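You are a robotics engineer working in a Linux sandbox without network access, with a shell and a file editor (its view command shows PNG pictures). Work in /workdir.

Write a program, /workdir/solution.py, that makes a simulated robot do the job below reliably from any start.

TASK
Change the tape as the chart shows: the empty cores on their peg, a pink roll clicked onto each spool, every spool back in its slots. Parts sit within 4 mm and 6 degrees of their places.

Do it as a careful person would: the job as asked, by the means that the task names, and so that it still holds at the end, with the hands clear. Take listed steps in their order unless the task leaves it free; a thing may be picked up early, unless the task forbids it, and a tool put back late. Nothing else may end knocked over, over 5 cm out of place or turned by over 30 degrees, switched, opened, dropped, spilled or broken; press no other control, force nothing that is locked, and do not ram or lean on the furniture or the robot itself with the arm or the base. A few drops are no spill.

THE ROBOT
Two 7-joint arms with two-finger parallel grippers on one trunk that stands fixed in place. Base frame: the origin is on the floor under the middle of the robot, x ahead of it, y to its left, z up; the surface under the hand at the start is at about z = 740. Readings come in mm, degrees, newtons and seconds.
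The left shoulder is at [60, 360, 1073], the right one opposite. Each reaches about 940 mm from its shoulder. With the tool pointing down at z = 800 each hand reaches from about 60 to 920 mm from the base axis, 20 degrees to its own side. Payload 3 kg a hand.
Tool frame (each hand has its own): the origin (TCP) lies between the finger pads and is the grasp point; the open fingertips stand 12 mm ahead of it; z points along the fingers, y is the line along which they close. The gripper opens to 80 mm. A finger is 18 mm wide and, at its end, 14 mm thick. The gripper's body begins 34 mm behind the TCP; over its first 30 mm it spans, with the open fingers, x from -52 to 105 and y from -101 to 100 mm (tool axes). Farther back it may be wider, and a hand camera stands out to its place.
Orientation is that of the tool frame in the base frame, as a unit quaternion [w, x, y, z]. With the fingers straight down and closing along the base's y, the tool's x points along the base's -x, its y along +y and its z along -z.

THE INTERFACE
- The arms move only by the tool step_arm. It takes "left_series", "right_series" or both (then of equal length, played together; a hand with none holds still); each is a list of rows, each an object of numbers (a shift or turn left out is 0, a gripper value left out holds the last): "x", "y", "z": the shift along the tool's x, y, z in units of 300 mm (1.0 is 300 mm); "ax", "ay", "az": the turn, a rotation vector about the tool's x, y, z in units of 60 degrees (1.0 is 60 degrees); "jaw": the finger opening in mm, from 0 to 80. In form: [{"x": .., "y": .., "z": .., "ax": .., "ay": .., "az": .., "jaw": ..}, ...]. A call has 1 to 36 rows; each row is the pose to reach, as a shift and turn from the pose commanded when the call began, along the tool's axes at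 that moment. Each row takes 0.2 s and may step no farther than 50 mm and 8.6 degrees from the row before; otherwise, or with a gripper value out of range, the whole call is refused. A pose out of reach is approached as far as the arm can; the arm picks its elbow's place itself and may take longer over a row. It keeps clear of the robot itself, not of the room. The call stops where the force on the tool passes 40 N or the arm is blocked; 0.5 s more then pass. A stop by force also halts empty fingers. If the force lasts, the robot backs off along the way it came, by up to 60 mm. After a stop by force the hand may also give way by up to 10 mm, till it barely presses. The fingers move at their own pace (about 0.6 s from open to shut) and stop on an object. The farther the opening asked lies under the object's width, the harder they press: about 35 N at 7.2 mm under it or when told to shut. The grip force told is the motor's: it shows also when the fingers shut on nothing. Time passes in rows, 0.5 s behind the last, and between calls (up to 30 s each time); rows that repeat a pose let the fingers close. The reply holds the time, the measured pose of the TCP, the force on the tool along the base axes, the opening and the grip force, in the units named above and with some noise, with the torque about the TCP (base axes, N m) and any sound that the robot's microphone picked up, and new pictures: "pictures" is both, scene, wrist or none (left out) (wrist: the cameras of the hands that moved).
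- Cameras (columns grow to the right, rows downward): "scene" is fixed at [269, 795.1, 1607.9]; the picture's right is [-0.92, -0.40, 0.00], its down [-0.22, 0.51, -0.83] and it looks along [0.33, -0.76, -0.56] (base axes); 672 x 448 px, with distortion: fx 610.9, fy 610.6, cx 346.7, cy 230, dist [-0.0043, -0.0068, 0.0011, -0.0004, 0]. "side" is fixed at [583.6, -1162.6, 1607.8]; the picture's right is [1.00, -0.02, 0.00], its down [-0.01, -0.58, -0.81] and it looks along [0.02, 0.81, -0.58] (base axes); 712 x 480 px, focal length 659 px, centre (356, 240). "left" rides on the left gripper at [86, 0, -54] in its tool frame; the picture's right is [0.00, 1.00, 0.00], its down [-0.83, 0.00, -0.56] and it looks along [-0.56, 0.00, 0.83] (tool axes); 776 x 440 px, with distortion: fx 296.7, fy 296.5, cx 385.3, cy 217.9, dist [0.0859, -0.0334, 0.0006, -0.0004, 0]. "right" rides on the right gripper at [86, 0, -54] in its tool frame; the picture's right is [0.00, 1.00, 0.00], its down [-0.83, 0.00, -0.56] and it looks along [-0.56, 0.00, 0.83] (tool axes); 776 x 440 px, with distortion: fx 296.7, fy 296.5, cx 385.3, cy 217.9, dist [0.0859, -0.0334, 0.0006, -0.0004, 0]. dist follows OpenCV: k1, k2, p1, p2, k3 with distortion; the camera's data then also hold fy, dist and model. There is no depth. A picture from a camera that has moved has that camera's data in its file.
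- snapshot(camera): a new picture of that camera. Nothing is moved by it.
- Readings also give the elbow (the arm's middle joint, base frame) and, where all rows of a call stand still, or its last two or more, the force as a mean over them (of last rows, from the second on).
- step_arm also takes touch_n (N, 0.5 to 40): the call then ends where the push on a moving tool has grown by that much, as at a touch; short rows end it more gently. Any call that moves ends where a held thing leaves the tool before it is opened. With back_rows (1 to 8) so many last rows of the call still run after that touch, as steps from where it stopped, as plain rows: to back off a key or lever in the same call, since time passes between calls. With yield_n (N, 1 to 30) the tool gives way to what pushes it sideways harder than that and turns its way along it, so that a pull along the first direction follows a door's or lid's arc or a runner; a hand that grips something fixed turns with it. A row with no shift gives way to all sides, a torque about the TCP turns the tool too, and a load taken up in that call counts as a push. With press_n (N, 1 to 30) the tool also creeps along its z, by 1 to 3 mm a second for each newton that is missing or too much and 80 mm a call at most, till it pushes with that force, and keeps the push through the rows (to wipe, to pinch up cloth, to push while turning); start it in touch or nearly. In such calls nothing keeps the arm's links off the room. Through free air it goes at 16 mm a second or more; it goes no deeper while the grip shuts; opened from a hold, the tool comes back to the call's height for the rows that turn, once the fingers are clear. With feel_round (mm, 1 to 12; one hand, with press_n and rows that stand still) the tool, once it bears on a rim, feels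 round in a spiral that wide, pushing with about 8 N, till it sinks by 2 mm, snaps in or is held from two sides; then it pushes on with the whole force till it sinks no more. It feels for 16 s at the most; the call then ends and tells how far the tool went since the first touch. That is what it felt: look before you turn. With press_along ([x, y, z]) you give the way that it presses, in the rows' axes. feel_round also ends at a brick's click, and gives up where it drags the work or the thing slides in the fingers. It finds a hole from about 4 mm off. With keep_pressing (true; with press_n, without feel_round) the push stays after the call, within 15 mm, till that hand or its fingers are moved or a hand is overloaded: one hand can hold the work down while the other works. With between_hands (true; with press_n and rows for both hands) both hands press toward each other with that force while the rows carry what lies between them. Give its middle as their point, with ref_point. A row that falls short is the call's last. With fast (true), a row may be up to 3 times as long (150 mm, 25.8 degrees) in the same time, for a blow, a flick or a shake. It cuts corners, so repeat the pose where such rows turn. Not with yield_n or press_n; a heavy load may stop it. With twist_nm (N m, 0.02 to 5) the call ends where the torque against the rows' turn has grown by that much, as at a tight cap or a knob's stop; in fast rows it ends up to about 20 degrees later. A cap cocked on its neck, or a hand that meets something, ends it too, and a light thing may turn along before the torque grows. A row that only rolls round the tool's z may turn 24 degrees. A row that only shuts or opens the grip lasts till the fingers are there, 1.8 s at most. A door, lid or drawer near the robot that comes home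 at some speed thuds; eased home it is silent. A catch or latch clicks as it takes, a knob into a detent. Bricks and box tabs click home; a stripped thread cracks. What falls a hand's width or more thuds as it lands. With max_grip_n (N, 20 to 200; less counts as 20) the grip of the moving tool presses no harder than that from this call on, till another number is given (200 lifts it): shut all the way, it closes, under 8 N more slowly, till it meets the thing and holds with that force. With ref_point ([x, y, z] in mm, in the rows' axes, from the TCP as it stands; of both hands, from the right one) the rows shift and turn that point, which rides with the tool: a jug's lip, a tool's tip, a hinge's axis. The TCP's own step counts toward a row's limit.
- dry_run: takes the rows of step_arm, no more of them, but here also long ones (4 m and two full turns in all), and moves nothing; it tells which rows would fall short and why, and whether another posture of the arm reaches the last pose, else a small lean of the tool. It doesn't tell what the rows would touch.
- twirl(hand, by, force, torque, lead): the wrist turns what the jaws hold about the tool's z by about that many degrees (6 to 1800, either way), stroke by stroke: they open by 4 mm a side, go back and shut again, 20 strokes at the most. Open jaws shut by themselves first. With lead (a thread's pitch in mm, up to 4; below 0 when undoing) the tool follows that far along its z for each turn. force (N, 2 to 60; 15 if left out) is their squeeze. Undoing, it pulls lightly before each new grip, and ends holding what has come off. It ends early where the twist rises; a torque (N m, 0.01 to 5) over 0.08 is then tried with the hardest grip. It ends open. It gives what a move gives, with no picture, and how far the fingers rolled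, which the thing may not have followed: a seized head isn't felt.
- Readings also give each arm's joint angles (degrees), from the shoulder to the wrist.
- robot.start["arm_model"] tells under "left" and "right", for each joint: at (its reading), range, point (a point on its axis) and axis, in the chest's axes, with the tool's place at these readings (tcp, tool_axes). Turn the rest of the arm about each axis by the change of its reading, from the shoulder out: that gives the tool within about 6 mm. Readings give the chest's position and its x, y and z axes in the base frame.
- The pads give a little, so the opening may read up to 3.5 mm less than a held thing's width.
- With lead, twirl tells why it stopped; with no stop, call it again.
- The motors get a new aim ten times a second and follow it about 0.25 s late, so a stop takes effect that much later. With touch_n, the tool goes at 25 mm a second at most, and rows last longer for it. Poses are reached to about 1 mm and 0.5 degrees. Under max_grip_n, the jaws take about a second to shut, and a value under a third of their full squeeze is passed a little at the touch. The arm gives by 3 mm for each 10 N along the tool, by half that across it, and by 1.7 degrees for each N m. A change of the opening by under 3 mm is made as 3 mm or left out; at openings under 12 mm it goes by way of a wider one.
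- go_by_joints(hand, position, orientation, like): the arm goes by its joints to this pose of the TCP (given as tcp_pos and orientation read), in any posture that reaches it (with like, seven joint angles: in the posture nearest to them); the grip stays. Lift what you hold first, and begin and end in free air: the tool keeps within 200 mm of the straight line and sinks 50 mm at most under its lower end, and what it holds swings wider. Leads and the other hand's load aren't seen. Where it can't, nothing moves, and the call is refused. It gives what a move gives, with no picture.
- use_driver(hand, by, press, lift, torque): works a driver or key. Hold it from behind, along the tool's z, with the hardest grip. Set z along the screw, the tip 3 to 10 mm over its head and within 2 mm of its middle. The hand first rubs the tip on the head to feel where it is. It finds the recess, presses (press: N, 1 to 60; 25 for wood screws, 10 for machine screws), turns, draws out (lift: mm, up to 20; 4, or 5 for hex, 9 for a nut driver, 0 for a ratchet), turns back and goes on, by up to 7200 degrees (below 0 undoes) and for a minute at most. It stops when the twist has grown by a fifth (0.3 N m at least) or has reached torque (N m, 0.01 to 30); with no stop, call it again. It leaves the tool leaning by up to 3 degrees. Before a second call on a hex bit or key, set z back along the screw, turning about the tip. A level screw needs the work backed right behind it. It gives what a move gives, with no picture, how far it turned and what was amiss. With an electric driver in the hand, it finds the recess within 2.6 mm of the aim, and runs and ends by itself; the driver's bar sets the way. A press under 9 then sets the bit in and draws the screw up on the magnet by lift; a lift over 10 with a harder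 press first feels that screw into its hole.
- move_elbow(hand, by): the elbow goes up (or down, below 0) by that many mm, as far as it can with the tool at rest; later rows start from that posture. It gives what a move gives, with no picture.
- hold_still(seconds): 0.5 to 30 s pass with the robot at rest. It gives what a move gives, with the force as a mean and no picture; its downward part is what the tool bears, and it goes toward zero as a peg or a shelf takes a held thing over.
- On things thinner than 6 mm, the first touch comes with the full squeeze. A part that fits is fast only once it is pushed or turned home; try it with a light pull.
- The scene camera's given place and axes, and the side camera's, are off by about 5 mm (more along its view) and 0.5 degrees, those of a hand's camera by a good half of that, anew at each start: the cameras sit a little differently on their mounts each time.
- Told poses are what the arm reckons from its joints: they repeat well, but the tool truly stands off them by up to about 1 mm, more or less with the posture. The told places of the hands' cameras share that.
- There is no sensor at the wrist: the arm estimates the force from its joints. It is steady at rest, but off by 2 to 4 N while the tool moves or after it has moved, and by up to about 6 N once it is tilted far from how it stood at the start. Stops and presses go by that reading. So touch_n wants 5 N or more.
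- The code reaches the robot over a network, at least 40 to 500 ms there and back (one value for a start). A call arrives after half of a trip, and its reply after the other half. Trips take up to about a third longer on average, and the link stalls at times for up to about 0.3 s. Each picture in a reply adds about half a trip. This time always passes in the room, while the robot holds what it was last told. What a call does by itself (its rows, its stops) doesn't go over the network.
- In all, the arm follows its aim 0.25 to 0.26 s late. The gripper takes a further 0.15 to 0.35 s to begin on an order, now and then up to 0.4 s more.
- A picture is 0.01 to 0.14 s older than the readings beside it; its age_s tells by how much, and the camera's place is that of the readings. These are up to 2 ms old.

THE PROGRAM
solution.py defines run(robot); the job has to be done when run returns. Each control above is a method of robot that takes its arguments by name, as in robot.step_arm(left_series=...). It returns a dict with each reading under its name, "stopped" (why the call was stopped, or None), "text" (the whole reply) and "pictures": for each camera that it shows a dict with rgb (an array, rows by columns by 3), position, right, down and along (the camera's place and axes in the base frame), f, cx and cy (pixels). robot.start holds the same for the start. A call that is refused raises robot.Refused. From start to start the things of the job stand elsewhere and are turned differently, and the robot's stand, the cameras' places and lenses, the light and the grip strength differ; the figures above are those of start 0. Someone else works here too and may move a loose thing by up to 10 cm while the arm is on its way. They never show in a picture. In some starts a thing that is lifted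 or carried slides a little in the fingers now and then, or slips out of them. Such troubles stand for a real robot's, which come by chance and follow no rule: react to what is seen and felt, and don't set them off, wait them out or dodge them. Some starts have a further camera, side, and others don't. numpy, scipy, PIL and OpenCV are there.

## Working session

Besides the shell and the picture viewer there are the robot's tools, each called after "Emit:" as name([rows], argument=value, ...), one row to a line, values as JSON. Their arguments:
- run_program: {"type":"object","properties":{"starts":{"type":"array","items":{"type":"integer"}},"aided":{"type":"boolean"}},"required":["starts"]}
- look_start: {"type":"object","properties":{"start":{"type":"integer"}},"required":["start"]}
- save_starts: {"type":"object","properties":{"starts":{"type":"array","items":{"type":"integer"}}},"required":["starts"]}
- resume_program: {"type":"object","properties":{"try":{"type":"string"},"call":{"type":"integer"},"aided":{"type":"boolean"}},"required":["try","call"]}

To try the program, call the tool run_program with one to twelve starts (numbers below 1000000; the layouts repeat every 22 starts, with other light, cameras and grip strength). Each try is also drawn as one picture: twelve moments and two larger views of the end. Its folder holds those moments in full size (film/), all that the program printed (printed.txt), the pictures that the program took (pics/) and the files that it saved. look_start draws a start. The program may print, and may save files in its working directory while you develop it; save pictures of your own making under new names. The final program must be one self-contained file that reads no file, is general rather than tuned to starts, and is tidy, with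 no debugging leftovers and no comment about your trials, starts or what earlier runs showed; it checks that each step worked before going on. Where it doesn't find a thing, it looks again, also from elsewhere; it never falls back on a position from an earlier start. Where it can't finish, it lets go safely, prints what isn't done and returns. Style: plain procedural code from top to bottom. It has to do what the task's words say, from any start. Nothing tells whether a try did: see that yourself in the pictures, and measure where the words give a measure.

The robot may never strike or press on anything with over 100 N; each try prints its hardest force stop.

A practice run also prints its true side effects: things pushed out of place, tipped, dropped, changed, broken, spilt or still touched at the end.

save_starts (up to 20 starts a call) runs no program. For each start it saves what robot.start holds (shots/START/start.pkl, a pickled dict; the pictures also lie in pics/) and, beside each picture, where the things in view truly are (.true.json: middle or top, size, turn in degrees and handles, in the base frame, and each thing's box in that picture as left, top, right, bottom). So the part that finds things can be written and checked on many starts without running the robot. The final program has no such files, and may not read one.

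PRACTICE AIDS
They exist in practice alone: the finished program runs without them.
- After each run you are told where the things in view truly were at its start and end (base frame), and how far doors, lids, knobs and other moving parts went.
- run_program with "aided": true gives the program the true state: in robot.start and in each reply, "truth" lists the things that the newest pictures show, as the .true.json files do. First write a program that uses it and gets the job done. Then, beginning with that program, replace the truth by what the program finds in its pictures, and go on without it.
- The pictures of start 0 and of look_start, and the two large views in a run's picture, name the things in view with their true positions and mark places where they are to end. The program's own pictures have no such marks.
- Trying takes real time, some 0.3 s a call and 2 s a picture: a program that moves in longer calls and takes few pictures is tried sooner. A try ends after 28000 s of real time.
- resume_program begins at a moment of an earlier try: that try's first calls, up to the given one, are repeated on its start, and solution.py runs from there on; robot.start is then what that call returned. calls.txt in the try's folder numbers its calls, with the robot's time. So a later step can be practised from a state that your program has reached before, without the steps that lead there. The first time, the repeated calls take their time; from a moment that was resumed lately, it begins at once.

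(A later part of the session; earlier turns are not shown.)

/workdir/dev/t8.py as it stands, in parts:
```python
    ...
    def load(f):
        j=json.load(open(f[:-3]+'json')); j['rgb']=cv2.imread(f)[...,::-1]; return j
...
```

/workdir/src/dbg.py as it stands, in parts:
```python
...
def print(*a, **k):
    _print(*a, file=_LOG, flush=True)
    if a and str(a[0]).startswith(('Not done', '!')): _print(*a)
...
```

Emit:
run_program(starts=[400,401,402,403,404,405,406,407,408,409,410])

```text
start 400: the program ran to its end; ended at 440 s after 274 calls; force stops 0; side effects: none; picture: runs/029_start400/film.png
truly, at the start (base frame, mm): tape spool middle [708.0, 78.0, 825.0], turned 155.0 degrees; empty core middle [708.0, 78.0, 824.0], turned 108.0 degrees; tape spool middle [708.0, 0.0, 825.0], turned 155.0 degrees; empty core middle [708.0, 0.0, 824.0], turned 108.0 degrees; tape spool middle [708.0, -78.0, 825.0], turned 156.0 degrees; empty core middle [708.0, -78.0, 824.0], turned 108.0 degrees; pink tape roll middle [541.0, -226.0, 752.0], turned -70.0 degrees; pink tape roll middle [725.0, -224.0, 752.0], turned -73.0 degrees; pink tape roll middle [817.0, -378.0, 752.0], turned 50.0 degrees; wide tape dispenser middle [676.0, 61.0, 797.0], turned -90.0 degrees; coupler ring middle [656.0, 360.0, 748.0], turned -90.0 degrees; gold icing tip middle [756.0, 375.0, 767.0], turned -90.0 degrees; coupler ring middle [656.0, 420.0, 748.0], turned -90.0 degrees; silver icing tip middle [756.0, 425.0, 767.0], turned -90.0 degrees
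truly, at the end (base frame, mm): tape spool middle [708.0, 77.0, 825.0], turned -180.0 degrees; empty core middle [674.0, 193.0, 814.0], turned 93.0 degrees; tape spool middle [708.0, -1.0, 825.0], turned 180.0 degrees; empty core middle [679.0, 195.0, 790.0], turned 82.0 degrees; tape spool middle [707.0, -77.0, 825.0], turned 0.0 degrees; empty core middle [675.0, 197.0, 766.0], turned 92.0 degrees; pink tape roll middle [707.0, -77.0, 825.0], turned 180.0 degrees; pink tape roll middle [708.0, -1.0, 825.0], turned 180.0 degrees; pink tape roll middle [708.0, 77.0, 825.0], turned 0.0 degrees; coupler ring middle [656.0, 360.0, 748.0], turned -90.0 degrees; gold icing tip middle [756.0, 375.0, 767.0], turned -90.0 degrees; coupler ring middle [656.0, 420.0, 748.0], turned -90.0 degrees; silver icing tip middle [756.0, 425.0, 767.0], turned -90.0 degrees; wide tape dispenser middle [676.0, 62.0, 797.0], turned -90.0 degrees; nozzle stand middle [756.0, 425.0, 751.0], turned -90.0 degrees; coupler ring middle [656.0, 480.0, 748.0], turned -90.0 degrees

start 401: the program ran to its end; ended at 416 s after 279 calls; force stops 0; side effects: none; picture: runs/029_start401/film.png
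truly, at the start (base frame, mm): tape spool middle [708.0, 78.0, 825.0], turned 155.0 degrees; empty core middle [708.0, 78.0, 824.0], turned 108.0 degrees; tape spool middle [708.0, 0.0, 825.0], turned 155.0 degrees; empty core middle [708.0, 0.0, 824.0], turned 108.0 degrees; tape spool middle [708.0, -78.0, 825.0], turned 156.0 degrees; empty core middle [708.0, -78.0, 824.0], turned 108.0 degrees; pink tape roll middle [625.0, -223.0, 752.0], turned -77.0 degrees; pink tape roll middle [887.0, -262.0, 752.0], turned -16.0 degrees; pink tape roll middle [634.0, -378.0, 752.0], turned 108.0 degrees; wide tape dispenser middle [676.0, 61.0, 797.0], turned -90.0 degrees; bucket lid middle [753.0, -706.0, 1038.0], turned 0.0 degrees; red bucket middle [753.0, -706.0, 888.0], turned 0.0 degrees; coupler ring middle [656.0, 360.0, 748.0], turned -90.0 degrees
truly, at the end (base frame, mm): tape spool middle [709.0, 78.0, 825.0], turned -180.0 degrees; empty core middle [676.0, 192.0, 814.0], turned 83.0 degrees; tape spool middle [707.0, -1.0, 825.0], turned 0.0 degrees; empty core middle [675.0, 197.0, 790.0], turned 82.0 degrees; tape spool middle [707.0, -78.0, 825.0], turned 0.0 degrees; empty core middle [676.0, 197.0, 766.0], turned 81.0 degrees; pink tape roll middle [707.0, -78.0, 825.0], turned 180.0 degrees; pink tape roll middle [709.0, 78.0, 825.0], turned 180.0 degrees; pink tape roll middle [707.0, -1.0, 825.0], turned 0.0 degrees; coupler ring middle [656.0, 360.0, 748.0], turned -90.0 degrees; gold icing tip middle [756.0, 375.0, 767.0], turned -90.0 degrees; coupler ring middle [656.0, 420.0, 748.0], turned -90.0 degrees; silver icing tip middle [756.0, 425.0, 767.0], turned -90.0 degrees; wide tape dispenser middle [676.0, 62.0, 797.0], turned -90.0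 degrees; nozzle stand middle [756.0, 425.0, 751.0], turned -90.0 degrees; coupler ring middle [656.0, 480.0, 748.0], turned -90.0 degrees

start 402: the program ran to its end; ended at 561 s after 288 calls; force stops 0; side effects: none; picture: runs/029_start402/film.png
truly, at the start (base frame, mm): tape spool middle [708.0, 78.0, 825.0], turned 155.0 degrees; empty core middle [708.0, 78.0, 824.0], turned 108.0 degrees; tape spool middle [708.0, 0.0, 825.0], turned 155.0 degrees; empty core middle [708.0, 0.0, 824.0], turned 108.0 degrees; tape spool middle [708.0, -78.0, 825.0], turned 156.0 degrees; empty core middle [708.0, -78.0, 824.0], turned 108.0 degrees; pink tape roll middle [599.0, -308.0, 752.0], turned 122.0 degrees; pink tape roll middle [787.0, -214.0, 752.0], turned -84.0 degrees; pink tape roll middle [775.0, -351.0, 752.0], turned -95.0 degrees; wide tape dispenser middle [676.0, 61.0, 797.0], turned -90.0 degrees; coupler ring middle [656.0, 360.0, 748.0], turned -90.0 degrees; gold icing tip middle [756.0, 375.0, 767.0], turned -90.0 degrees; coupler ring middle [656.0, 420.0, 748.0], turned -90.0 degrees; silver icing tip middle [756.0, 425.0, 767.0], turned -90.0 degrees; tape chart middle [965.0, 101.0, 873.0], turned -88.0 degrees; nozzle stand middle [756.0, 425.0, 751.0], turned -90.0 degrees
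truly, at the end (base frame, mm): tape spool middle [709.0, 79.0, 825.0], turned 179.0 degrees; empty core middle [676.0, 193.0, 814.0], turned 81.0 degrees; tape spool middle [708.0, 0.0, 825.0], turned -180.0 degrees; empty core middle [678.0, 193.0, 790.0], turned 88.0 degrees; tape spool middle [707.0, -79.0, 825.0], turned 0.0 degrees; empty core middle [675.0, 198.0, 766.0], turned 96.0 degrees; pink tape roll middle [708.0, 0.0, 825.0], turned 0.0 degrees; pink tape roll middle [709.0, 79.0, 825.0], turned 179.0 degrees; pink tape roll middle [707.0, -79.0, 825.0], turned 180.0 degrees; coupler ring middle [656.0, 360.0, 748.0], turned -90.0 degrees; coupler ring middle [656.0, 420.0, 748.0], turned -90.0 degrees; silver icing tip middle [756.0, 425.0, 767.0], turned -90.0 degrees; wide tape dispenser middle [676.0, 62.0, 797.0], turned -90.0 degrees; nozzle stand middle [756.0, 425.0, 751.0], turned -90.0 degrees; black icing tip middle [756.0, 475.0, 767.0], turned -90.0 degrees; tape chart middle [965.0, 101.0, 873.0], turned -88.0 degrees

start 403: the program ran to its end; ended at 409 s after 281 calls; force stops 0; side effects: none; picture: runs/029_start403/film.png
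truly, at the start (base frame, mm): tape spool middle [708.0, 78.0, 825.0], turned 155.0 degrees; empty core middle [708.0, 78.0, 824.0], turned 108.0 degrees; tape spool middle [708.0, 0.0, 825.0], turned 155.0 degrees; empty core middle [708.0, 0.0, 824.0], turned 108.0 degrees; tape spool middle [708.0, -78.0, 825.0], turned 156.0 degrees; empty core middle [708.0, -78.0, 824.0], turned 108.0 degrees; pink tape roll middle [582.0, -215.0, 752.0], turned -91.0 degrees; pink tape roll middle [828.0, -288.0, 752.0], turned -85.0 degrees; pink tape roll middle [650.0, -360.0, 752.0], turned 73.0 degrees; wide tape dispenser middle [676.0, 61.0, 797.0], turned -90.0 degrees; tape chart middle [951.0, 85.0, 873.0], turned -90.0 degrees; gold icing tip middle [756.0, 375.0, 767.0], turned -90.0 degrees; coupler ring middle [656.0, 360.0, 748.0], turned -90.0 degrees; silver icing tip middle [756.0, 425.0, 767.0], turned -90.0 degrees; coupler ring middle [656.0, 420.0, 748.0], turned -90.0 degrees
truly, at the end (base frame, mm): tape spool middle [708.0, 76.0, 825.0], turned 180.0 degrees; empty core middle [676.0, 193.0, 814.0], turned 89.0 degrees; tape spool middle [708.0, -1.0, 825.0], turned 0.0 degrees; empty core middle [677.0, 198.0, 790.0], turned 92.0 degrees; tape spool middle [708.0, -79.0, 825.0], turned 0.0 degrees; empty core middle [677.0, 193.0, 766.0], turned 89.0 degrees; pink tape roll middle [708.0, -79.0, 825.0], turned 180.0 degrees; pink tape roll middle [708.0, 76.0, 825.0], turned 180.0 degrees; pink tape roll middle [708.0, -1.0, 825.0], turned 0.0 degrees; gold icing tip middle [756.0, 375.0, 767.0], turned -90.0 degrees; silver icing tip middle [756.0, 425.0, 767.0], turned -90.0 degrees; wide tape dispenser middle [676.0, 62.0, 797.0], turned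 -90.0 degrees; nozzle stand middle [756.0, 425.0, 751.0], turned -90.0 degrees; black icing tip middle [756.0, 475.0, 767.0], turned -90.0 degrees; tape chart middle [951.0, 85.0, 873.0], turned -90.0 degrees; bucket lid middle [753.0, -706.0, 1038.0], turned 0.0 degrees

start 404: the program ran to its end; ended at 443 s after 300 calls; force stops 0; side effects: none; picture: runs/029_start404/film.png
truly, at the start (base frame, mm): tape spool middle [708.0, 78.0, 825.0], turned 155.0 degrees; empty core middle [708.0, 78.0, 824.0], turned 108.0 degrees; tape spool middle [708.0, 0.0, 825.0], turned 155.0 degrees; empty core middle [708.0, 0.0, 824.0], turned 108.0 degrees; tape spool middle [708.0, -78.0, 825.0], turned 156.0 degrees; empty core middle [708.0, -78.0, 824.0], turned 108.0 degrees; pink tape roll middle [612.0, -204.0, 752.0], turned -91.0 degrees; pink tape roll middle [739.0, -237.0, 752.0], turned -89.0 degrees; pink tape roll middle [587.0, -370.0, 752.0], turned 177.0 degrees; wide tape dispenser middle [676.0, 61.0, 797.0], turned -90.0 degrees; coupler ring middle [656.0, 360.0, 748.0], turned -90.0 degrees; gold icing tip middle [756.0, 375.0, 767.0], turned -90.0 degrees; coupler ring middle [656.0, 420.0, 748.0], turned -90.0 degrees; silver icing tip middle [756.0, 425.0, 767.0], turned -90.0 degrees
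truly, at the end (base frame, mm): tape spool middle [708.0, 77.0, 825.0], turned 0.0 degrees; empty core middle [676.0, 193.0, 814.0], turned 102.0 degrees; tape spool middle [707.0, 2.0, 825.0], turned 0.0 degrees; empty core middle [677.0, 198.0, 790.0], turned 98.0 degrees; tape spool middle [707.0, -79.0, 825.0], turned 0.0 degrees; empty core middle [677.0, 194.0, 766.0], turned 78.0 degrees; pink tape roll middle [707.0, 2.0, 825.0], turned 180.0 degrees; pink tape roll middle [708.0, 77.0, 825.0], turned 180.0 degrees; pink tape roll middle [707.0, -79.0, 825.0], turned -180.0 degrees; wide tape dispenser middle [676.0, 62.0, 797.0], turned -90.0 degrees; tape chart middle [925.0, -80.0, 873.0], turned -87.0 degrees; bucket lid middle [753.0, -706.0, 1038.0], turned 0.0 degrees

start 405: the program ran to its end; ended at 458 s after 293 calls; force stops 0; side effects: none; picture: runs/029_start405/film.png
truly, at the start (base frame, mm): tape spool middle [708.0, 28.0, 825.0], turned 155.0 degrees; empty core middle [708.0, 28.0, 824.0], turned 108.0 degrees; tape spool middle [708.0, -50.0, 825.0], turned 155.0 degrees; empty core middle [708.0, -50.0, 824.0], turned 108.0 degrees; tape spool middle [708.0, -128.0, 825.0], turned 156.0 degrees; empty core middle [708.0, -128.0, 824.0], turned 108.0 degrees; pink tape roll middle [614.0, -268.0, 752.0], turned -89.0 degrees; pink tape roll middle [758.0, -307.0, 752.0], turned 92.0 degrees; pink tape roll middle [614.0, -417.0, 752.0], turned -56.0 degrees; bucket lid middle [753.0, -756.0, 1038.0], turned 0.0 degrees; coupler ring middle [656.0, 430.0, 748.0], turned -90.0 degrees
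truly, at the end (base frame, mm): tape spool middle [708.0, 27.0, 825.0], turned 180.0 degrees; empty core middle [676.0, 143.0, 814.0], turned 91.0 degrees; tape spool middle [708.0, -52.0, 825.0], turned 180.0 degrees; empty core middle [675.0, 143.0, 790.0], turned 91.0 degrees; tape spool middle [707.0, -128.0, 825.0], turned 0.0 degrees; empty core middle [675.0, 147.0, 766.0], turned 86.0 degrees; pink tape roll middle [708.0, -52.0, 825.0], turned 180.0 degrees; pink tape roll middle [708.0, 27.0, 825.0], turned 0.0 degrees; pink tape roll middle [707.0, -128.0, 825.0], turned 180.0 degrees; coupler ring middle [656.0, 310.0, 748.0], turned -90.0 degrees; gold icing tip middle [756.0, 325.0, 767.0], turned -90.0 degrees; coupler ring middle [656.0, 370.0, 748.0], turned -90.0 degrees; silver icing tip middle [756.0, 375.0, 767.0], turned -90.0 degrees; wide tape dispenser middle [676.0, 12.0, 797.0], turned -90.0 degrees; nozzle stand middle [756.0, 375.0, 751.0], turned -90.0 degrees; coupler ring middle [656.0, 430.0, 748.0], turned -90.0 degrees

start 406: the program ran to its end; ended at 448 s after 295 calls; force stops 0; side effects: none; picture: runs/029_start406/film.png
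truly, at the start (base frame, mm): tape spool middle [708.0, 78.0, 825.0], turned 155.0 degrees; empty core middle [708.0, 78.0, 824.0], turned 108.0 degrees; tape spool middle [708.0, 0.0, 825.0], turned 155.0 degrees; empty core middle [708.0, 0.0, 824.0], turned 108.0 degrees; tape spool middle [708.0, -78.0, 825.0], turned 156.0 degrees; empty core middle [708.0, -78.0, 824.0], turned 108.0 degrees; pink tape roll middle [582.0, -212.0, 752.0], turned 97.0 degrees; pink tape roll middle [779.0, -256.0, 752.0], turned -3.0 degrees; pink tape roll middle [590.0, -370.0, 752.0], turned -87.0 degrees; wide tape dispenser middle [676.0, 61.0, 797.0], turned -90.0 degrees; bucket lid middle [753.0, -706.0, 1038.0], turned 0.0 degrees; coupler ring middle [656.0, 360.0, 748.0], turned -90.0 degrees; gold icing tip middle [756.0, 375.0, 767.0], turned -90.0 degrees
truly, at the end (base frame, mm): tape spool middle [707.0, 77.0, 825.0], turned 0.0 degrees; empty core middle [675.0, 194.0, 814.0], turned 86.0 degrees; tape spool middle [709.0, -2.0, 825.0], turned 180.0 degrees; empty core middle [675.0, 194.0, 790.0], turned 93.0 degrees; tape spool middle [709.0, -77.0, 825.0], turned 180.0 degrees; empty core middle [679.0, 196.0, 766.0], turned 90.0 degrees; pink tape roll middle [709.0, -2.0, 825.0], turned 0.0 degrees; pink tape roll middle [707.0, 77.0, 825.0], turned 0.0 degrees; pink tape roll middle [709.0, -77.0, 825.0], turned 180.0 degrees; coupler ring middle [656.0, 360.0, 748.0], turned -90.0 degrees; gold icing tip middle [756.0, 375.0, 767.0], turned -90.0 degrees; coupler ring middle [656.0, 420.0, 748.0], turned -90.0 degrees; silver icing tip middle [756.0, 425.0, 767.0], turned -90.0 degrees; wide tape dispenser middle [676.0, 62.0, 797.0], turned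 -90.0 degrees; nozzle stand middle [756.0, 425.0, 751.0], turned -90.0 degrees; black icing tip middle [756.0, 475.0, 767.0], turned -90.0 degrees

start 407: the program ran to its end; ended at 530 s after 280 calls; force stops 0; side effects: none; picture: runs/029_start407/film.png
truly, at the start (base frame, mm): tape spool middle [708.0, 78.0, 825.0], turned 155.0 degrees; empty core middle [708.0, 78.0, 824.0], turned 108.0 degrees; tape spool middle [708.0, 0.0, 825.0], turned 155.0 degrees; empty core middle [708.0, 0.0, 824.0], turned 108.0 degrees; tape spool middle [708.0, -78.0, 825.0], turned 156.0 degrees; empty core middle [708.0, -78.0, 824.0], turned 108.0 degrees; pink tape roll middle [600.0, -210.0, 752.0], turned -95.0 degrees; pink tape roll middle [824.0, -223.0, 752.0], turned -89.0 degrees; pink tape roll middle [711.0, -357.0, 752.0], turned -76.0 degrees; wide tape dispenser middle [676.0, 61.0, 797.0], turned -90.0 degrees; coupler ring middle [656.0, 360.0, 748.0], turned -90.0 degrees; gold icing tip middle [756.0, 375.0, 767.0], turned -90.0 degrees; coupler ring middle [656.0, 420.0, 748.0], turned -90.0 degrees; silver icing tip middle [756.0, 425.0, 767.0], turned -90.0 degrees; nozzle stand middle [756.0, 425.0, 751.0], turned -90.0 degrees; black icing tip middle [756.0, 475.0, 767.0], turned -90.0 degrees
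truly, at the end (base frame, mm): tape spool middle [708.0, 78.0, 825.0], turned 179.0 degrees; empty core middle [678.0, 193.0, 814.0], turned 91.0 degrees; tape spool middle [707.0, 0.0, 825.0], turned 0.0 degrees; empty core middle [673.0, 196.0, 790.0], turned 88.0 degrees; tape spool middle [707.0, -77.0, 825.0], turned 0.0 degrees; empty core middle [677.0, 196.0, 766.0], turned 94.0 degrees; pink tape roll middle [707.0, 0.0, 825.0], turned 180.0 degrees; pink tape roll middle [708.0, 78.0, 825.0], turned 180.0 degrees; pink tape roll middle [707.0, -77.0, 825.0], turned 180.0 degrees; coupler ring middle [656.0, 360.0, 748.0], turned -90.0 degrees; gold icing tip middle [756.0, 375.0, 767.0], turned -90.0 degrees; coupler ring middle [656.0, 420.0, 748.0], turned -90.0 degrees; wide tape dispenser middle [676.0, 62.0, 797.0], turned -90.0 degrees; nozzle stand middle [756.0, 425.0, 751.0], turned -90.0 degrees; coupler ring middle [656.0, 480.0, 748.0], turned -90.0 degrees; bucket lid middle [753.0, -706.0, 1038.0], turned 0.0 degrees

start 408: the program ran to its end; ended at 534 s after 308 calls; force stops 0; side effects: none; picture: runs/029_start408/film.png
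truly, at the start (base frame, mm): tape spool middle [708.0, 78.0, 825.0], turned 155.0 degrees; empty core middle [708.0, 78.0, 824.0], turned 108.0 degrees; tape spool middle [708.0, 0.0, 825.0], turned 155.0 degrees; empty core middle [708.0, 0.0, 824.0], turned 108.0 degrees; tape spool middle [708.0, -78.0, 825.0], turned 156.0 degrees; empty core middle [708.0, -78.0, 824.0], turned 108.0 degrees; pink tape roll middle [619.0, -221.0, 752.0], turned -174.0 degrees; pink tape roll middle [757.0, -233.0, 752.0], turned -90.0 degrees; pink tape roll middle [605.0, -365.0, 752.0], turned 30.0 degrees; wide tape dispenser middle [676.0, 61.0, 797.0], turned -90.0 degrees; coupler ring middle [656.0, 360.0, 748.0], turned -90.0 degrees; gold icing tip middle [756.0, 375.0, 767.0], turned -90.0 degrees; coupler ring middle [656.0, 420.0, 748.0], turned -90.0 degrees; bucket lid middle [753.0, -706.0, 1038.0], turned 0.0 degrees; silver icing tip middle [756.0, 425.0, 767.0], turned -90.0 degrees; nozzle stand middle [756.0, 425.0, 751.0], turned -90.0 degrees
truly, at the end (base frame, mm): tape spool middle [708.0, 77.0, 825.0], turned 180.0 degrees; empty core middle [675.0, 192.0, 814.0], turned 100.0 degrees; tape spool middle [708.0, -1.0, 825.0], turned 180.0 degrees; empty core middle [674.0, 195.0, 790.0], turned 105.0 degrees; tape spool middle [707.0, -79.0, 825.0], turned 0.0 degrees; empty core middle [676.0, 198.0, 766.0], turned 107.0 degrees; pink tape roll middle [708.0, -1.0, 825.0], turned 0.0 degrees; pink tape roll middle [708.0, 77.0, 825.0], turned -1.0 degrees; pink tape roll middle [707.0, -79.0, 825.0], turned 0.0 degrees; coupler ring middle [656.0, 360.0, 748.0], turned -90.0 degrees; gold icing tip middle [756.0, 375.0, 767.0], turned -90.0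 degrees; coupler ring middle [656.0, 420.0, 748.0], turned -90.0 degrees; silver icing tip middle [756.0, 425.0, 767.0], turned -90.0 degrees; wide tape dispenser middle [676.0, 62.0, 797.0], turned -90.0 degrees; nozzle stand middle [756.0, 425.0, 751.0], turned -90.0 degrees; black icing tip middle [756.0, 475.0, 767.0], turned -90.0 degrees

start 409: the program ran to its end; ended at 473 s after 286 calls; force stops 0; side effects: none; picture: runs/029_start409/film.png
truly, at the start (base frame, mm): tape spool middle [708.0, 78.0, 825.0], turned 155.0 degrees; empty core middle [708.0, 78.0, 824.0], turned 108.0 degrees; tape spool middle [708.0, 0.0, 825.0], turned 155.0 degrees; empty core middle [708.0, 0.0, 824.0], turned 108.0 degrees; tape spool middle [708.0, -78.0, 825.0], turned 156.0 degrees; empty core middle [708.0, -78.0, 824.0], turned 108.0 degrees; pink tape roll middle [603.0, -211.0, 752.0], turned -83.0 degrees; pink tape roll middle [768.0, -286.0, 752.0], turned 90.0 degrees; pink tape roll middle [619.0, -350.0, 752.0], turned -94.0 degrees; wide tape dispenser middle [676.0, 61.0, 797.0], turned -90.0 degrees; coupler ring middle [656.0, 360.0, 748.0], turned -90.0 degrees; gold icing tip middle [756.0, 375.0, 767.0], turned -90.0 degrees; coupler ring middle [656.0, 420.0, 748.0], turned -90.0 degrees; silver icing tip middle [756.0, 425.0, 767.0], turned -90.0 degrees; nozzle stand middle [756.0, 425.0, 751.0], turned -90.0 degrees; tape chart middle [927.0, 19.0, 873.0], turned -93.0 degrees
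truly, at the end (base frame, mm): tape spool middle [708.0, 76.0, 825.0], turned -175.0 degrees; empty core middle [676.0, 194.0, 814.0], turned 93.0 degrees; tape spool middle [708.0, -1.0, 825.0], turned 180.0 degrees; empty core middle [677.0, 194.0, 790.0], turned 94.0 degrees; tape spool middle [707.0, -79.0, 825.0], turned 0.0 degrees; empty core middle [676.0, 198.0, 766.0], turned 71.0 degrees; pink tape roll middle [708.0, -1.0, 825.0], turned 180.0 degrees; pink tape roll middle [708.0, 76.0, 825.0], turned 0.0 degrees; pink tape roll middle [707.0, -79.0, 825.0], turned 180.0 degrees; coupler ring middle [656.0, 360.0, 748.0], turned -90.0 degrees; gold icing tip middle [756.0, 375.0, 767.0], turned -90.0 degrees; coupler ring middle [656.0, 420.0, 748.0], turned -90.0 degrees; silver icing tip middle [756.0, 425.0, 767.0], turned -90.0 degrees; wide tape dispenser middle [676.0, 62.0, 797.0], turned -90.0 degrees; nozzle stand middle [756.0, 425.0, 751.0], turned -90.0 degrees; black icing tip middle [756.0, 475.0, 767.0], turned -90.0 degrees

start 410: the program ran to its end; ended at 464 s after 286 calls; force stops 0; side effects: none; picture: runs/029_start410/film.png
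truly, at the start (base frame, mm): tape spool middle [708.0, 78.0, 825.0], turned 155.0 degrees; empty core middle [708.0, 78.0, 824.0], turned 108.0 degrees; tape spool middle [708.0, 0.0, 825.0], turned 155.0 degrees; empty core middle [708.0, 0.0, 824.0], turned 108.0 degrees; tape spool middle [708.0, -78.0, 825.0], turned 156.0 degrees; empty core middle [708.0, -78.0, 824.0], turned 108.0 degrees; pink tape roll middle [644.0, -218.0, 752.0], turned -165.0 degrees; pink tape roll middle [837.0, -292.0, 752.0], turned 152.0 degrees; pink tape roll middle [687.0, -381.0, 752.0], turned -7.0 degrees; wide tape dispenser middle [676.0, 61.0, 797.0], turned -90.0 degrees; coupler ring middle [656.0, 360.0, 748.0], turned -90.0 degrees; tape chart middle [927.0, 55.0, 873.0], turned -85.0 degrees; gold icing tip middle [756.0, 375.0, 767.0], turned -90.0 degrees; coupler ring middle [656.0, 420.0, 748.0], turned -90.0 degrees; silver icing tip middle [756.0, 425.0, 767.0], turned -90.0 degrees; nozzle stand middle [756.0, 425.0, 751.0], turned -90.0 degrees
truly, at the end (base frame, mm): tape spool middle [707.0, 77.0, 825.0], turned 0.0 degrees; empty core middle [675.0, 192.0, 814.0], turned 97.0 degrees; tape spool middle [707.0, -1.0, 825.0], turned 0.0 degrees; empty core middle [676.0, 198.0, 790.0], turned 90.0 degrees; tape spool middle [707.0, -79.0, 825.0], turned 0.0 degrees; empty core middle [679.0, 196.0, 766.0], turned 91.0 degrees; pink tape roll middle [707.0, 77.0, 825.0], turned -180.0 degrees; pink tape roll middle [707.0, -1.0, 825.0], turned 0.0 degrees; pink tape roll middle [707.0, -79.0, 825.0], turned 0.0 degrees; coupler ring middle [656.0, 360.0, 748.0], turned -90.0 degrees; gold icing tip middle [756.0, 375.0, 767.0], turned -90.0 degrees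; coupler ring middle [656.0, 420.0, 748.0], turned -90.0 degrees; silver icing tip middle [756.0, 425.0, 767.0], turned -90.0 degrees; wide tape dispenser middle [676.0, 62.0, 797.0], turned -90.0 degrees; nozzle stand middle [756.0, 425.0, 751.0], turned -90.0 degrees; coupler ring middle [656.0, 480.0, 748.0], turned -90.0 degrees
```

```bash
cd /workdir; head -5 runs/029_start408/calls.txt | cut -c1-250; ls runs/029_start408 | head; for d in runs/029*; do echo "$d snaps $(grep -c snap $d/calls.txt) slip $(grep -c 'left the tool' $d/calls.txt) thud $(grep -c thud $d/calls.txt) printed $(wc -c < $d/printed.txt)"; done
```

```text
1 1.0 s step_arm
2 2.7 s step_arm
3 5.5 s step_arm
4 9.3 s step_arm
5 12.7 s step_arm
calls.txt
film
film.png
pics
printed.txt
solution.py
runs/029_start400 snaps 0 slip 0 thud 0 printed 0
runs/029_start401 snaps 0 slip 0 thud 0 printed 0
runs/029_start402 snaps 0 slip 0 thud 0 printed 0
runs/029_start403 snaps 0 slip 0 thud 0 printed 0
runs/029_start404 snaps 0 slip 0 thud 0 printed 0
runs/029_start405 snaps 0 slip 0 thud 0 printed 0
runs/029_start406 snaps 0 slip 0 thud 0 printed 0
runs/029_start407 snaps 0 slip 0 thud 0 printed 0
runs/029_start408 snaps 0 slip 0 thud 0 printed 0
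runs/029_start409 snaps 0 slip 0 thud 0 printed 0
runs/029_start410 snaps 0 slip 0 thud 0 printed 0
```

View /workdir/runs/029_start408/film.png

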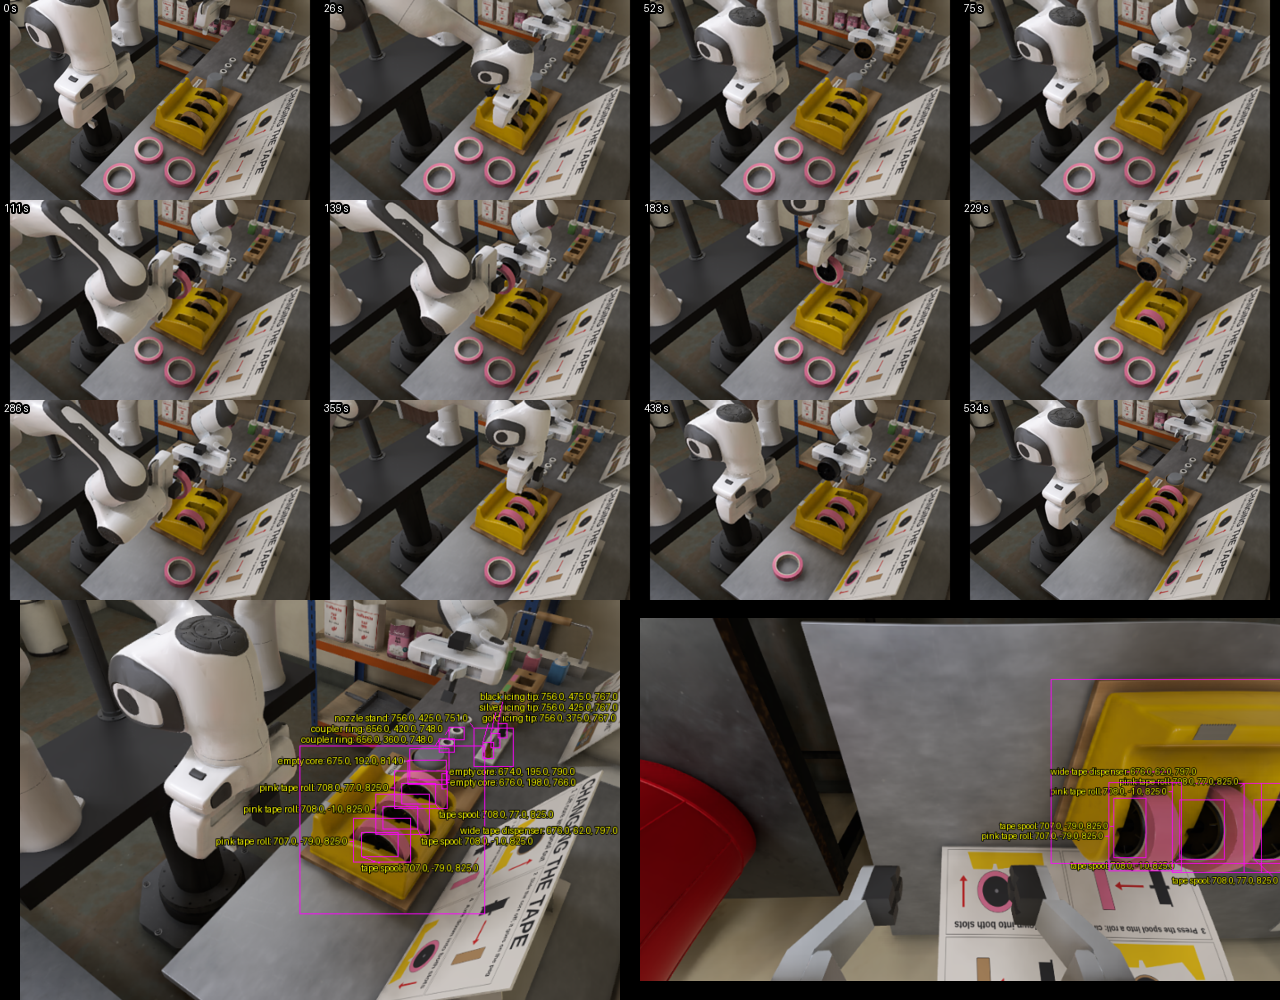

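```bash
cd /workdir; ls runs/029_start408/pics | head -4; for d in runs/029*; do echo -n "${d: -3} "; ls $d/pics | grep -v json | sed 's/\..*//' | awk -F_ '{n=$1+0; printf "%s%s", substr($2,1,1), ""; }END{print ""}'; done; grep -c . runs/029_start408/calls.txt; grep -v "step_arm$" runs/029*/calls.txt | head
```

```text
000_left.json
000_left.png
000_right.json
000_right.png
400 lrsslrrrrlllllllrrrrlrllllrrrrrlllllllrrrrlrllllrrrrrlllllllrrrrlrlllrrrr
401 lrsslrrrrlllllllrrrrlrllllrrrrrlllllllrrrrlrllllrrrrrlllllllrrrrlrllllrrrr
402 lrsslrrrrlllllllrrrrrrrrlrlllrrrrrlllllllrrrrlrllllrrrrrlllllllrrrrlrllllrrrr
403 lrsslrrrrlllllllrrrrlrllllrrrrrlllllllrrrrlrllllrrrrrlllllllrrrrlrllllrrrr
404 lrsslrrrrlllllllrrrrrrrlrllllrrrrrlllllllrrrrlrlllllrllllrrrrrlllllllrrrrlrllllrrrr
405 lrsslrrrrllllllllrrrrlrllllrrrrrlllllllrrrrrrrlrllllrrrrrlllllllrrrrlrllllrrrr
406 lrsslrrrrlllllllrrrrlrllllrrrrrlllllllrrrrlrllllrrrrrlllllllrrrrlrlllllrllllrrrr
407 lrsslrrrrlllllllrrrrlrllllrrrrrlllllllrrrrlrllllrrrrrlllllllrrrrlrllllrrrr
408 lrsslrrrrlllllllrrrrlrlllllrllllrrrrrlllllllrrrrlrllllrrrrrlllllllrrrrrrrrlrllllrrrr
409 lrsslrrrrlllllllrrrrlrllllrrrrrlllllllrrrrlrllllrrrrrlllllllrrrrrrrlrllllrrrr
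410 lrsslrrrrlllllllrrrrrrrlrllllrrrrrlllllllrrrrlrllllrrrrrlllllllrrrrlrllllrrrr
308
```

```bash
cd /workdir; awk '/^#6[2-9] |^#7[0-9] |^#8[0-6] /{p=1} /^#87 /{p=0} p' runs/028_start302/log.txt | sed 's/ q \[[^]]*\]//; s/fit_roll\///; s/slide_roll_on\///' | cut -c1-150 | grep -v flange_shape; echo; python3 - <<'E'
import re,glob
import numpy as np
for d in sorted(glob.glob('/workdir/runs/028*')):
    L=open(d+'/log.txt').read().split('\n'); o=[]
    for i,l in enumerate(L):
        if 'roll_is_within' in l:
            y=[float(re.search(r'\[(.*?)\]',k)[1].split()[1]) for k in L[i+1:i+3]]; o.append('%.1f'%(y[0]-y[1]))
    print(d[-3:],' '.join(o))
E
```

```text
#62 107 look v019_l roll_and_hub/look roll [650, -126, 1000] t90 
      fit roll_behind_spool_shape [ 650.1 -126.1 1001.4] moved [-0.5 -0.5  1.2] lean [-0.1 -0.5] sup 0.98 err [ 0.1 -0.1  1.4]
#63 108 r carry/move [ 650.3 -110.4 1043.1] F [-0.7, 2.7, 0.9] w 14.5 
#64 110 look v020_l roll_and_hub/look roll [650, -104, 998] t90 
      fit roll_behind_spool_shape [ 650.1 -103.8  999.6] moved [-0.6 -0.7 -0.8] lean [-0.3 -0.4] sup 0.95 err [0.1 0.2 1.6]
#65 111 r carry/move [ 650.3 -105.1 1042.6] F [-1.7, 2.8, -0.6] w 14.5 
#66 113 r carry/move [ 650.6  -93.1 1043.4] F [-1.9, -0.2, 0.1] w 14.5 
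#67 114 look v021_l roll_is_within/roll_and_hub/look spool [651, -69, 999] t90 | roll [650, -86, 999] t90 
      fit roll_behind_spool_shape [ 650.6  -86.6 1000. ] moved [ 0.1 -0.9 -0.3] lean [-0.3 -0.4] sup 0.87 err [ 0.6 -0.6  1. ]
#68 116 r grip [ 650.3  -92.8 1042.8] F [-0.9, 0.4, 0.4] w 30.4 
#69 118 r shift_by/move [ 651.1 -101.1 1043.2] F [0.6, 4.5, 1.1] w 30.6 
#70 119 r take/grip [ 650.4 -100.7 1043.7] F [-0.1, 4.4, 3.1] w 14.4 
#71 121 r shift_by/move [ 650.6  -94.  1043.3] F [-2.7, 1.5, 3.0] w 14.4 
#72 122 look v022_l roll_is_within/roll_and_hub/look spool [650, -70, 999] t91 | roll [650, -84, 999] t88 
      fit roll_behind_spool_shape [650.8 -84.6 999.8] moved [ 0.3 -4.6 -0.5] lean [ 0.2 -2.2] sup 0.91 err [ 0.8 -0.6  0.8]
#73 124 r shift_by/move [ 650.3 -128.5 1042.6] F [-1.8, 4.9, 0.8] w 14.4 
#74 125 look v023_l spool_in_left/look spool [650, -71, 1000] t91 | roll [651, -119, 998] t88 
#75 127 l carry/move [ 650.5  -54.7 1000.1] F [0.4, -2.7, 0.9] w 14.8 
#76 128 look v024_r roll_in_right/look  
      fit roll_shape [ 651.4 -118.1  998.2] moved [0.7 3.4 0.3] lean [ 0.4 -1.9] sup 0.89 err [0.4 0.9 0.2]
#77 129 r carry/move [ 649.5 -136.9 1044.7] F [-1.9, 4.2, 0.3] w 14.4 
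#78 130 look v025_l roll_and_hub/look spool [650, -70, 1000] t91 
      fit roll_behind_spool_shape [ 650.2 -126.  1001.5] moved [-0.4 -0.7  1.2] lean [-0.3 -0.7] sup 0.97 err [0.2 0.  1.5]
#79 132 r carry/move [ 649.4 -113.8 1042.6] F [-1.3, 2.1, 0.3] w 14.4 
#80 133 look v026_l roll_and_hub/look roll [650, -103, 998] t90 
      fit roll_behind_spool_shape [ 649.7 -102.7  999.6] moved [-0.2 -0.3  0.1] lean [-0.4 -0.4] sup 0.90 err [-0.3  0.3  1.6]
#81 135 r carry/move [ 650.4 -109.1 1043.1] F [-1.4, 2.8, 0.7] w 14.4 
#82 137 r carry/move [ 650.3  -94.2 1043.2] F [-0.1, 0.9, -0.1] w 14.5 
#83 138 look v027_l roll_is_within/roll_and_hub/look spool [650, -70, 1000] t90 | roll [650, -83, 999] t90 
      fit roll_behind_spool_shape [ 650.3  -82.8 1000. ] moved [-0.3 -0.3 -0.2] lean [-0.4 -0.4] sup 0.81 err [0.3 0.2 1. ]
#84 140 r grip [ 649.9  -93.4 1043.7] F [0.4, 1.7, 1.2] w 31.3 
#85 141 r shift_by/move [ 649.9  -97.8 1043.5] F [-1.2, 3.9, -0.8] w 31.5 
#86 142 r take/grip [ 649.9  -97.8 1043.2] F [-1.5, 3.9, -1.1] w 14.4 

300 16.6 7.0 17.9 8.7 17.5 11.6
301 18.0 12.2 17.8 12.2 17.8 10.2
302 17.7 14.9 13.6 7.7 18.6 11.1 18.7 12.5
303 18.1 13.5 17.6 10.9 17.5 10.6
304 17.7 12.9 17.5 13.2 17.8 11.9
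305 12.0 11.3 17.6 10.7 17.6 11.0
306 17.4 12.6 17.9 11.7 17.7 11.6
307 17.6 9.7 12.0 10.7 17.7 11.1
308 17.2 9.6
309 17.8 11.9 17.9 11.6 18.4 10.7
310 17.9 13.1 17.4 8.9 18.2 13.5
```

```bash
cd /workdir; ls runs/029_start404/pics | grep png | sed -n 16,26p | tr '\n' ' '; echo; python3 - <<'E'
import glob,json,os,re
import numpy as np, cv2
rows=[]
for s in (402,404,405,408,409,410):
    P=[p for p in sorted(glob.glob(f'/workdir/runs/029_start{s}/pics/*.png')) if not os.path.basename(p).startswith('000')]
    seq=''.join(os.path.basename(p).split('_')[1][0] for p in P)
    m=re.search('l(r{7,8})l',seq); Q=P[m.start(1):m.end(1)]
    print(s,[(os.path.basename(p)[:3],int(json.load(open(p[:-4]+'.json'))['position'][2])) for p in Q])
    k=len(Q)-4
    rows.append(np.hstack([cv2.resize(cv2.imread(p),(388,220)) for p in (Q[0],Q[2],Q[k-1],Q[k])]))
cv2.imwrite('/tmp/m.png',np.vstack(rows))
E
```

```text
051_left.png 056_right.png 059_right.png 061_right.png 065_right.png 067_right.png 070_right.png 076_right.png 080_left.png 082_right.png 085_left.png 
402 [('060', 1054), ('063', 926), ('065', 861), ('072', 873), ('077', 1054), ('080', 926), ('082', 860), ('088', 873)]
404 [('056', 1054), ('059', 927), ('061', 861), ('065', 1054), ('067', 926), ('070', 861), ('076', 874)]
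405 [('171', 1054), ('174', 924), ('176', 861), ('179', 1054), ('182', 925), ('184', 861), ('189', 872)]
408 [('282', 1054), ('284', 924), ('286', 860), ('291', 873), ('296', 1053), ('298', 924), ('300', 860), ('305', 873)]
409 [('264', 1055), ('266', 926), ('268', 860), ('272', 1054), ('274', 925), ('276', 861), ('281', 873)]
410 [('058', 1053), ('061', 924), ('063', 860), ('067', 1054), ('070', 924), ('072', 860), ('078', 872)]
```

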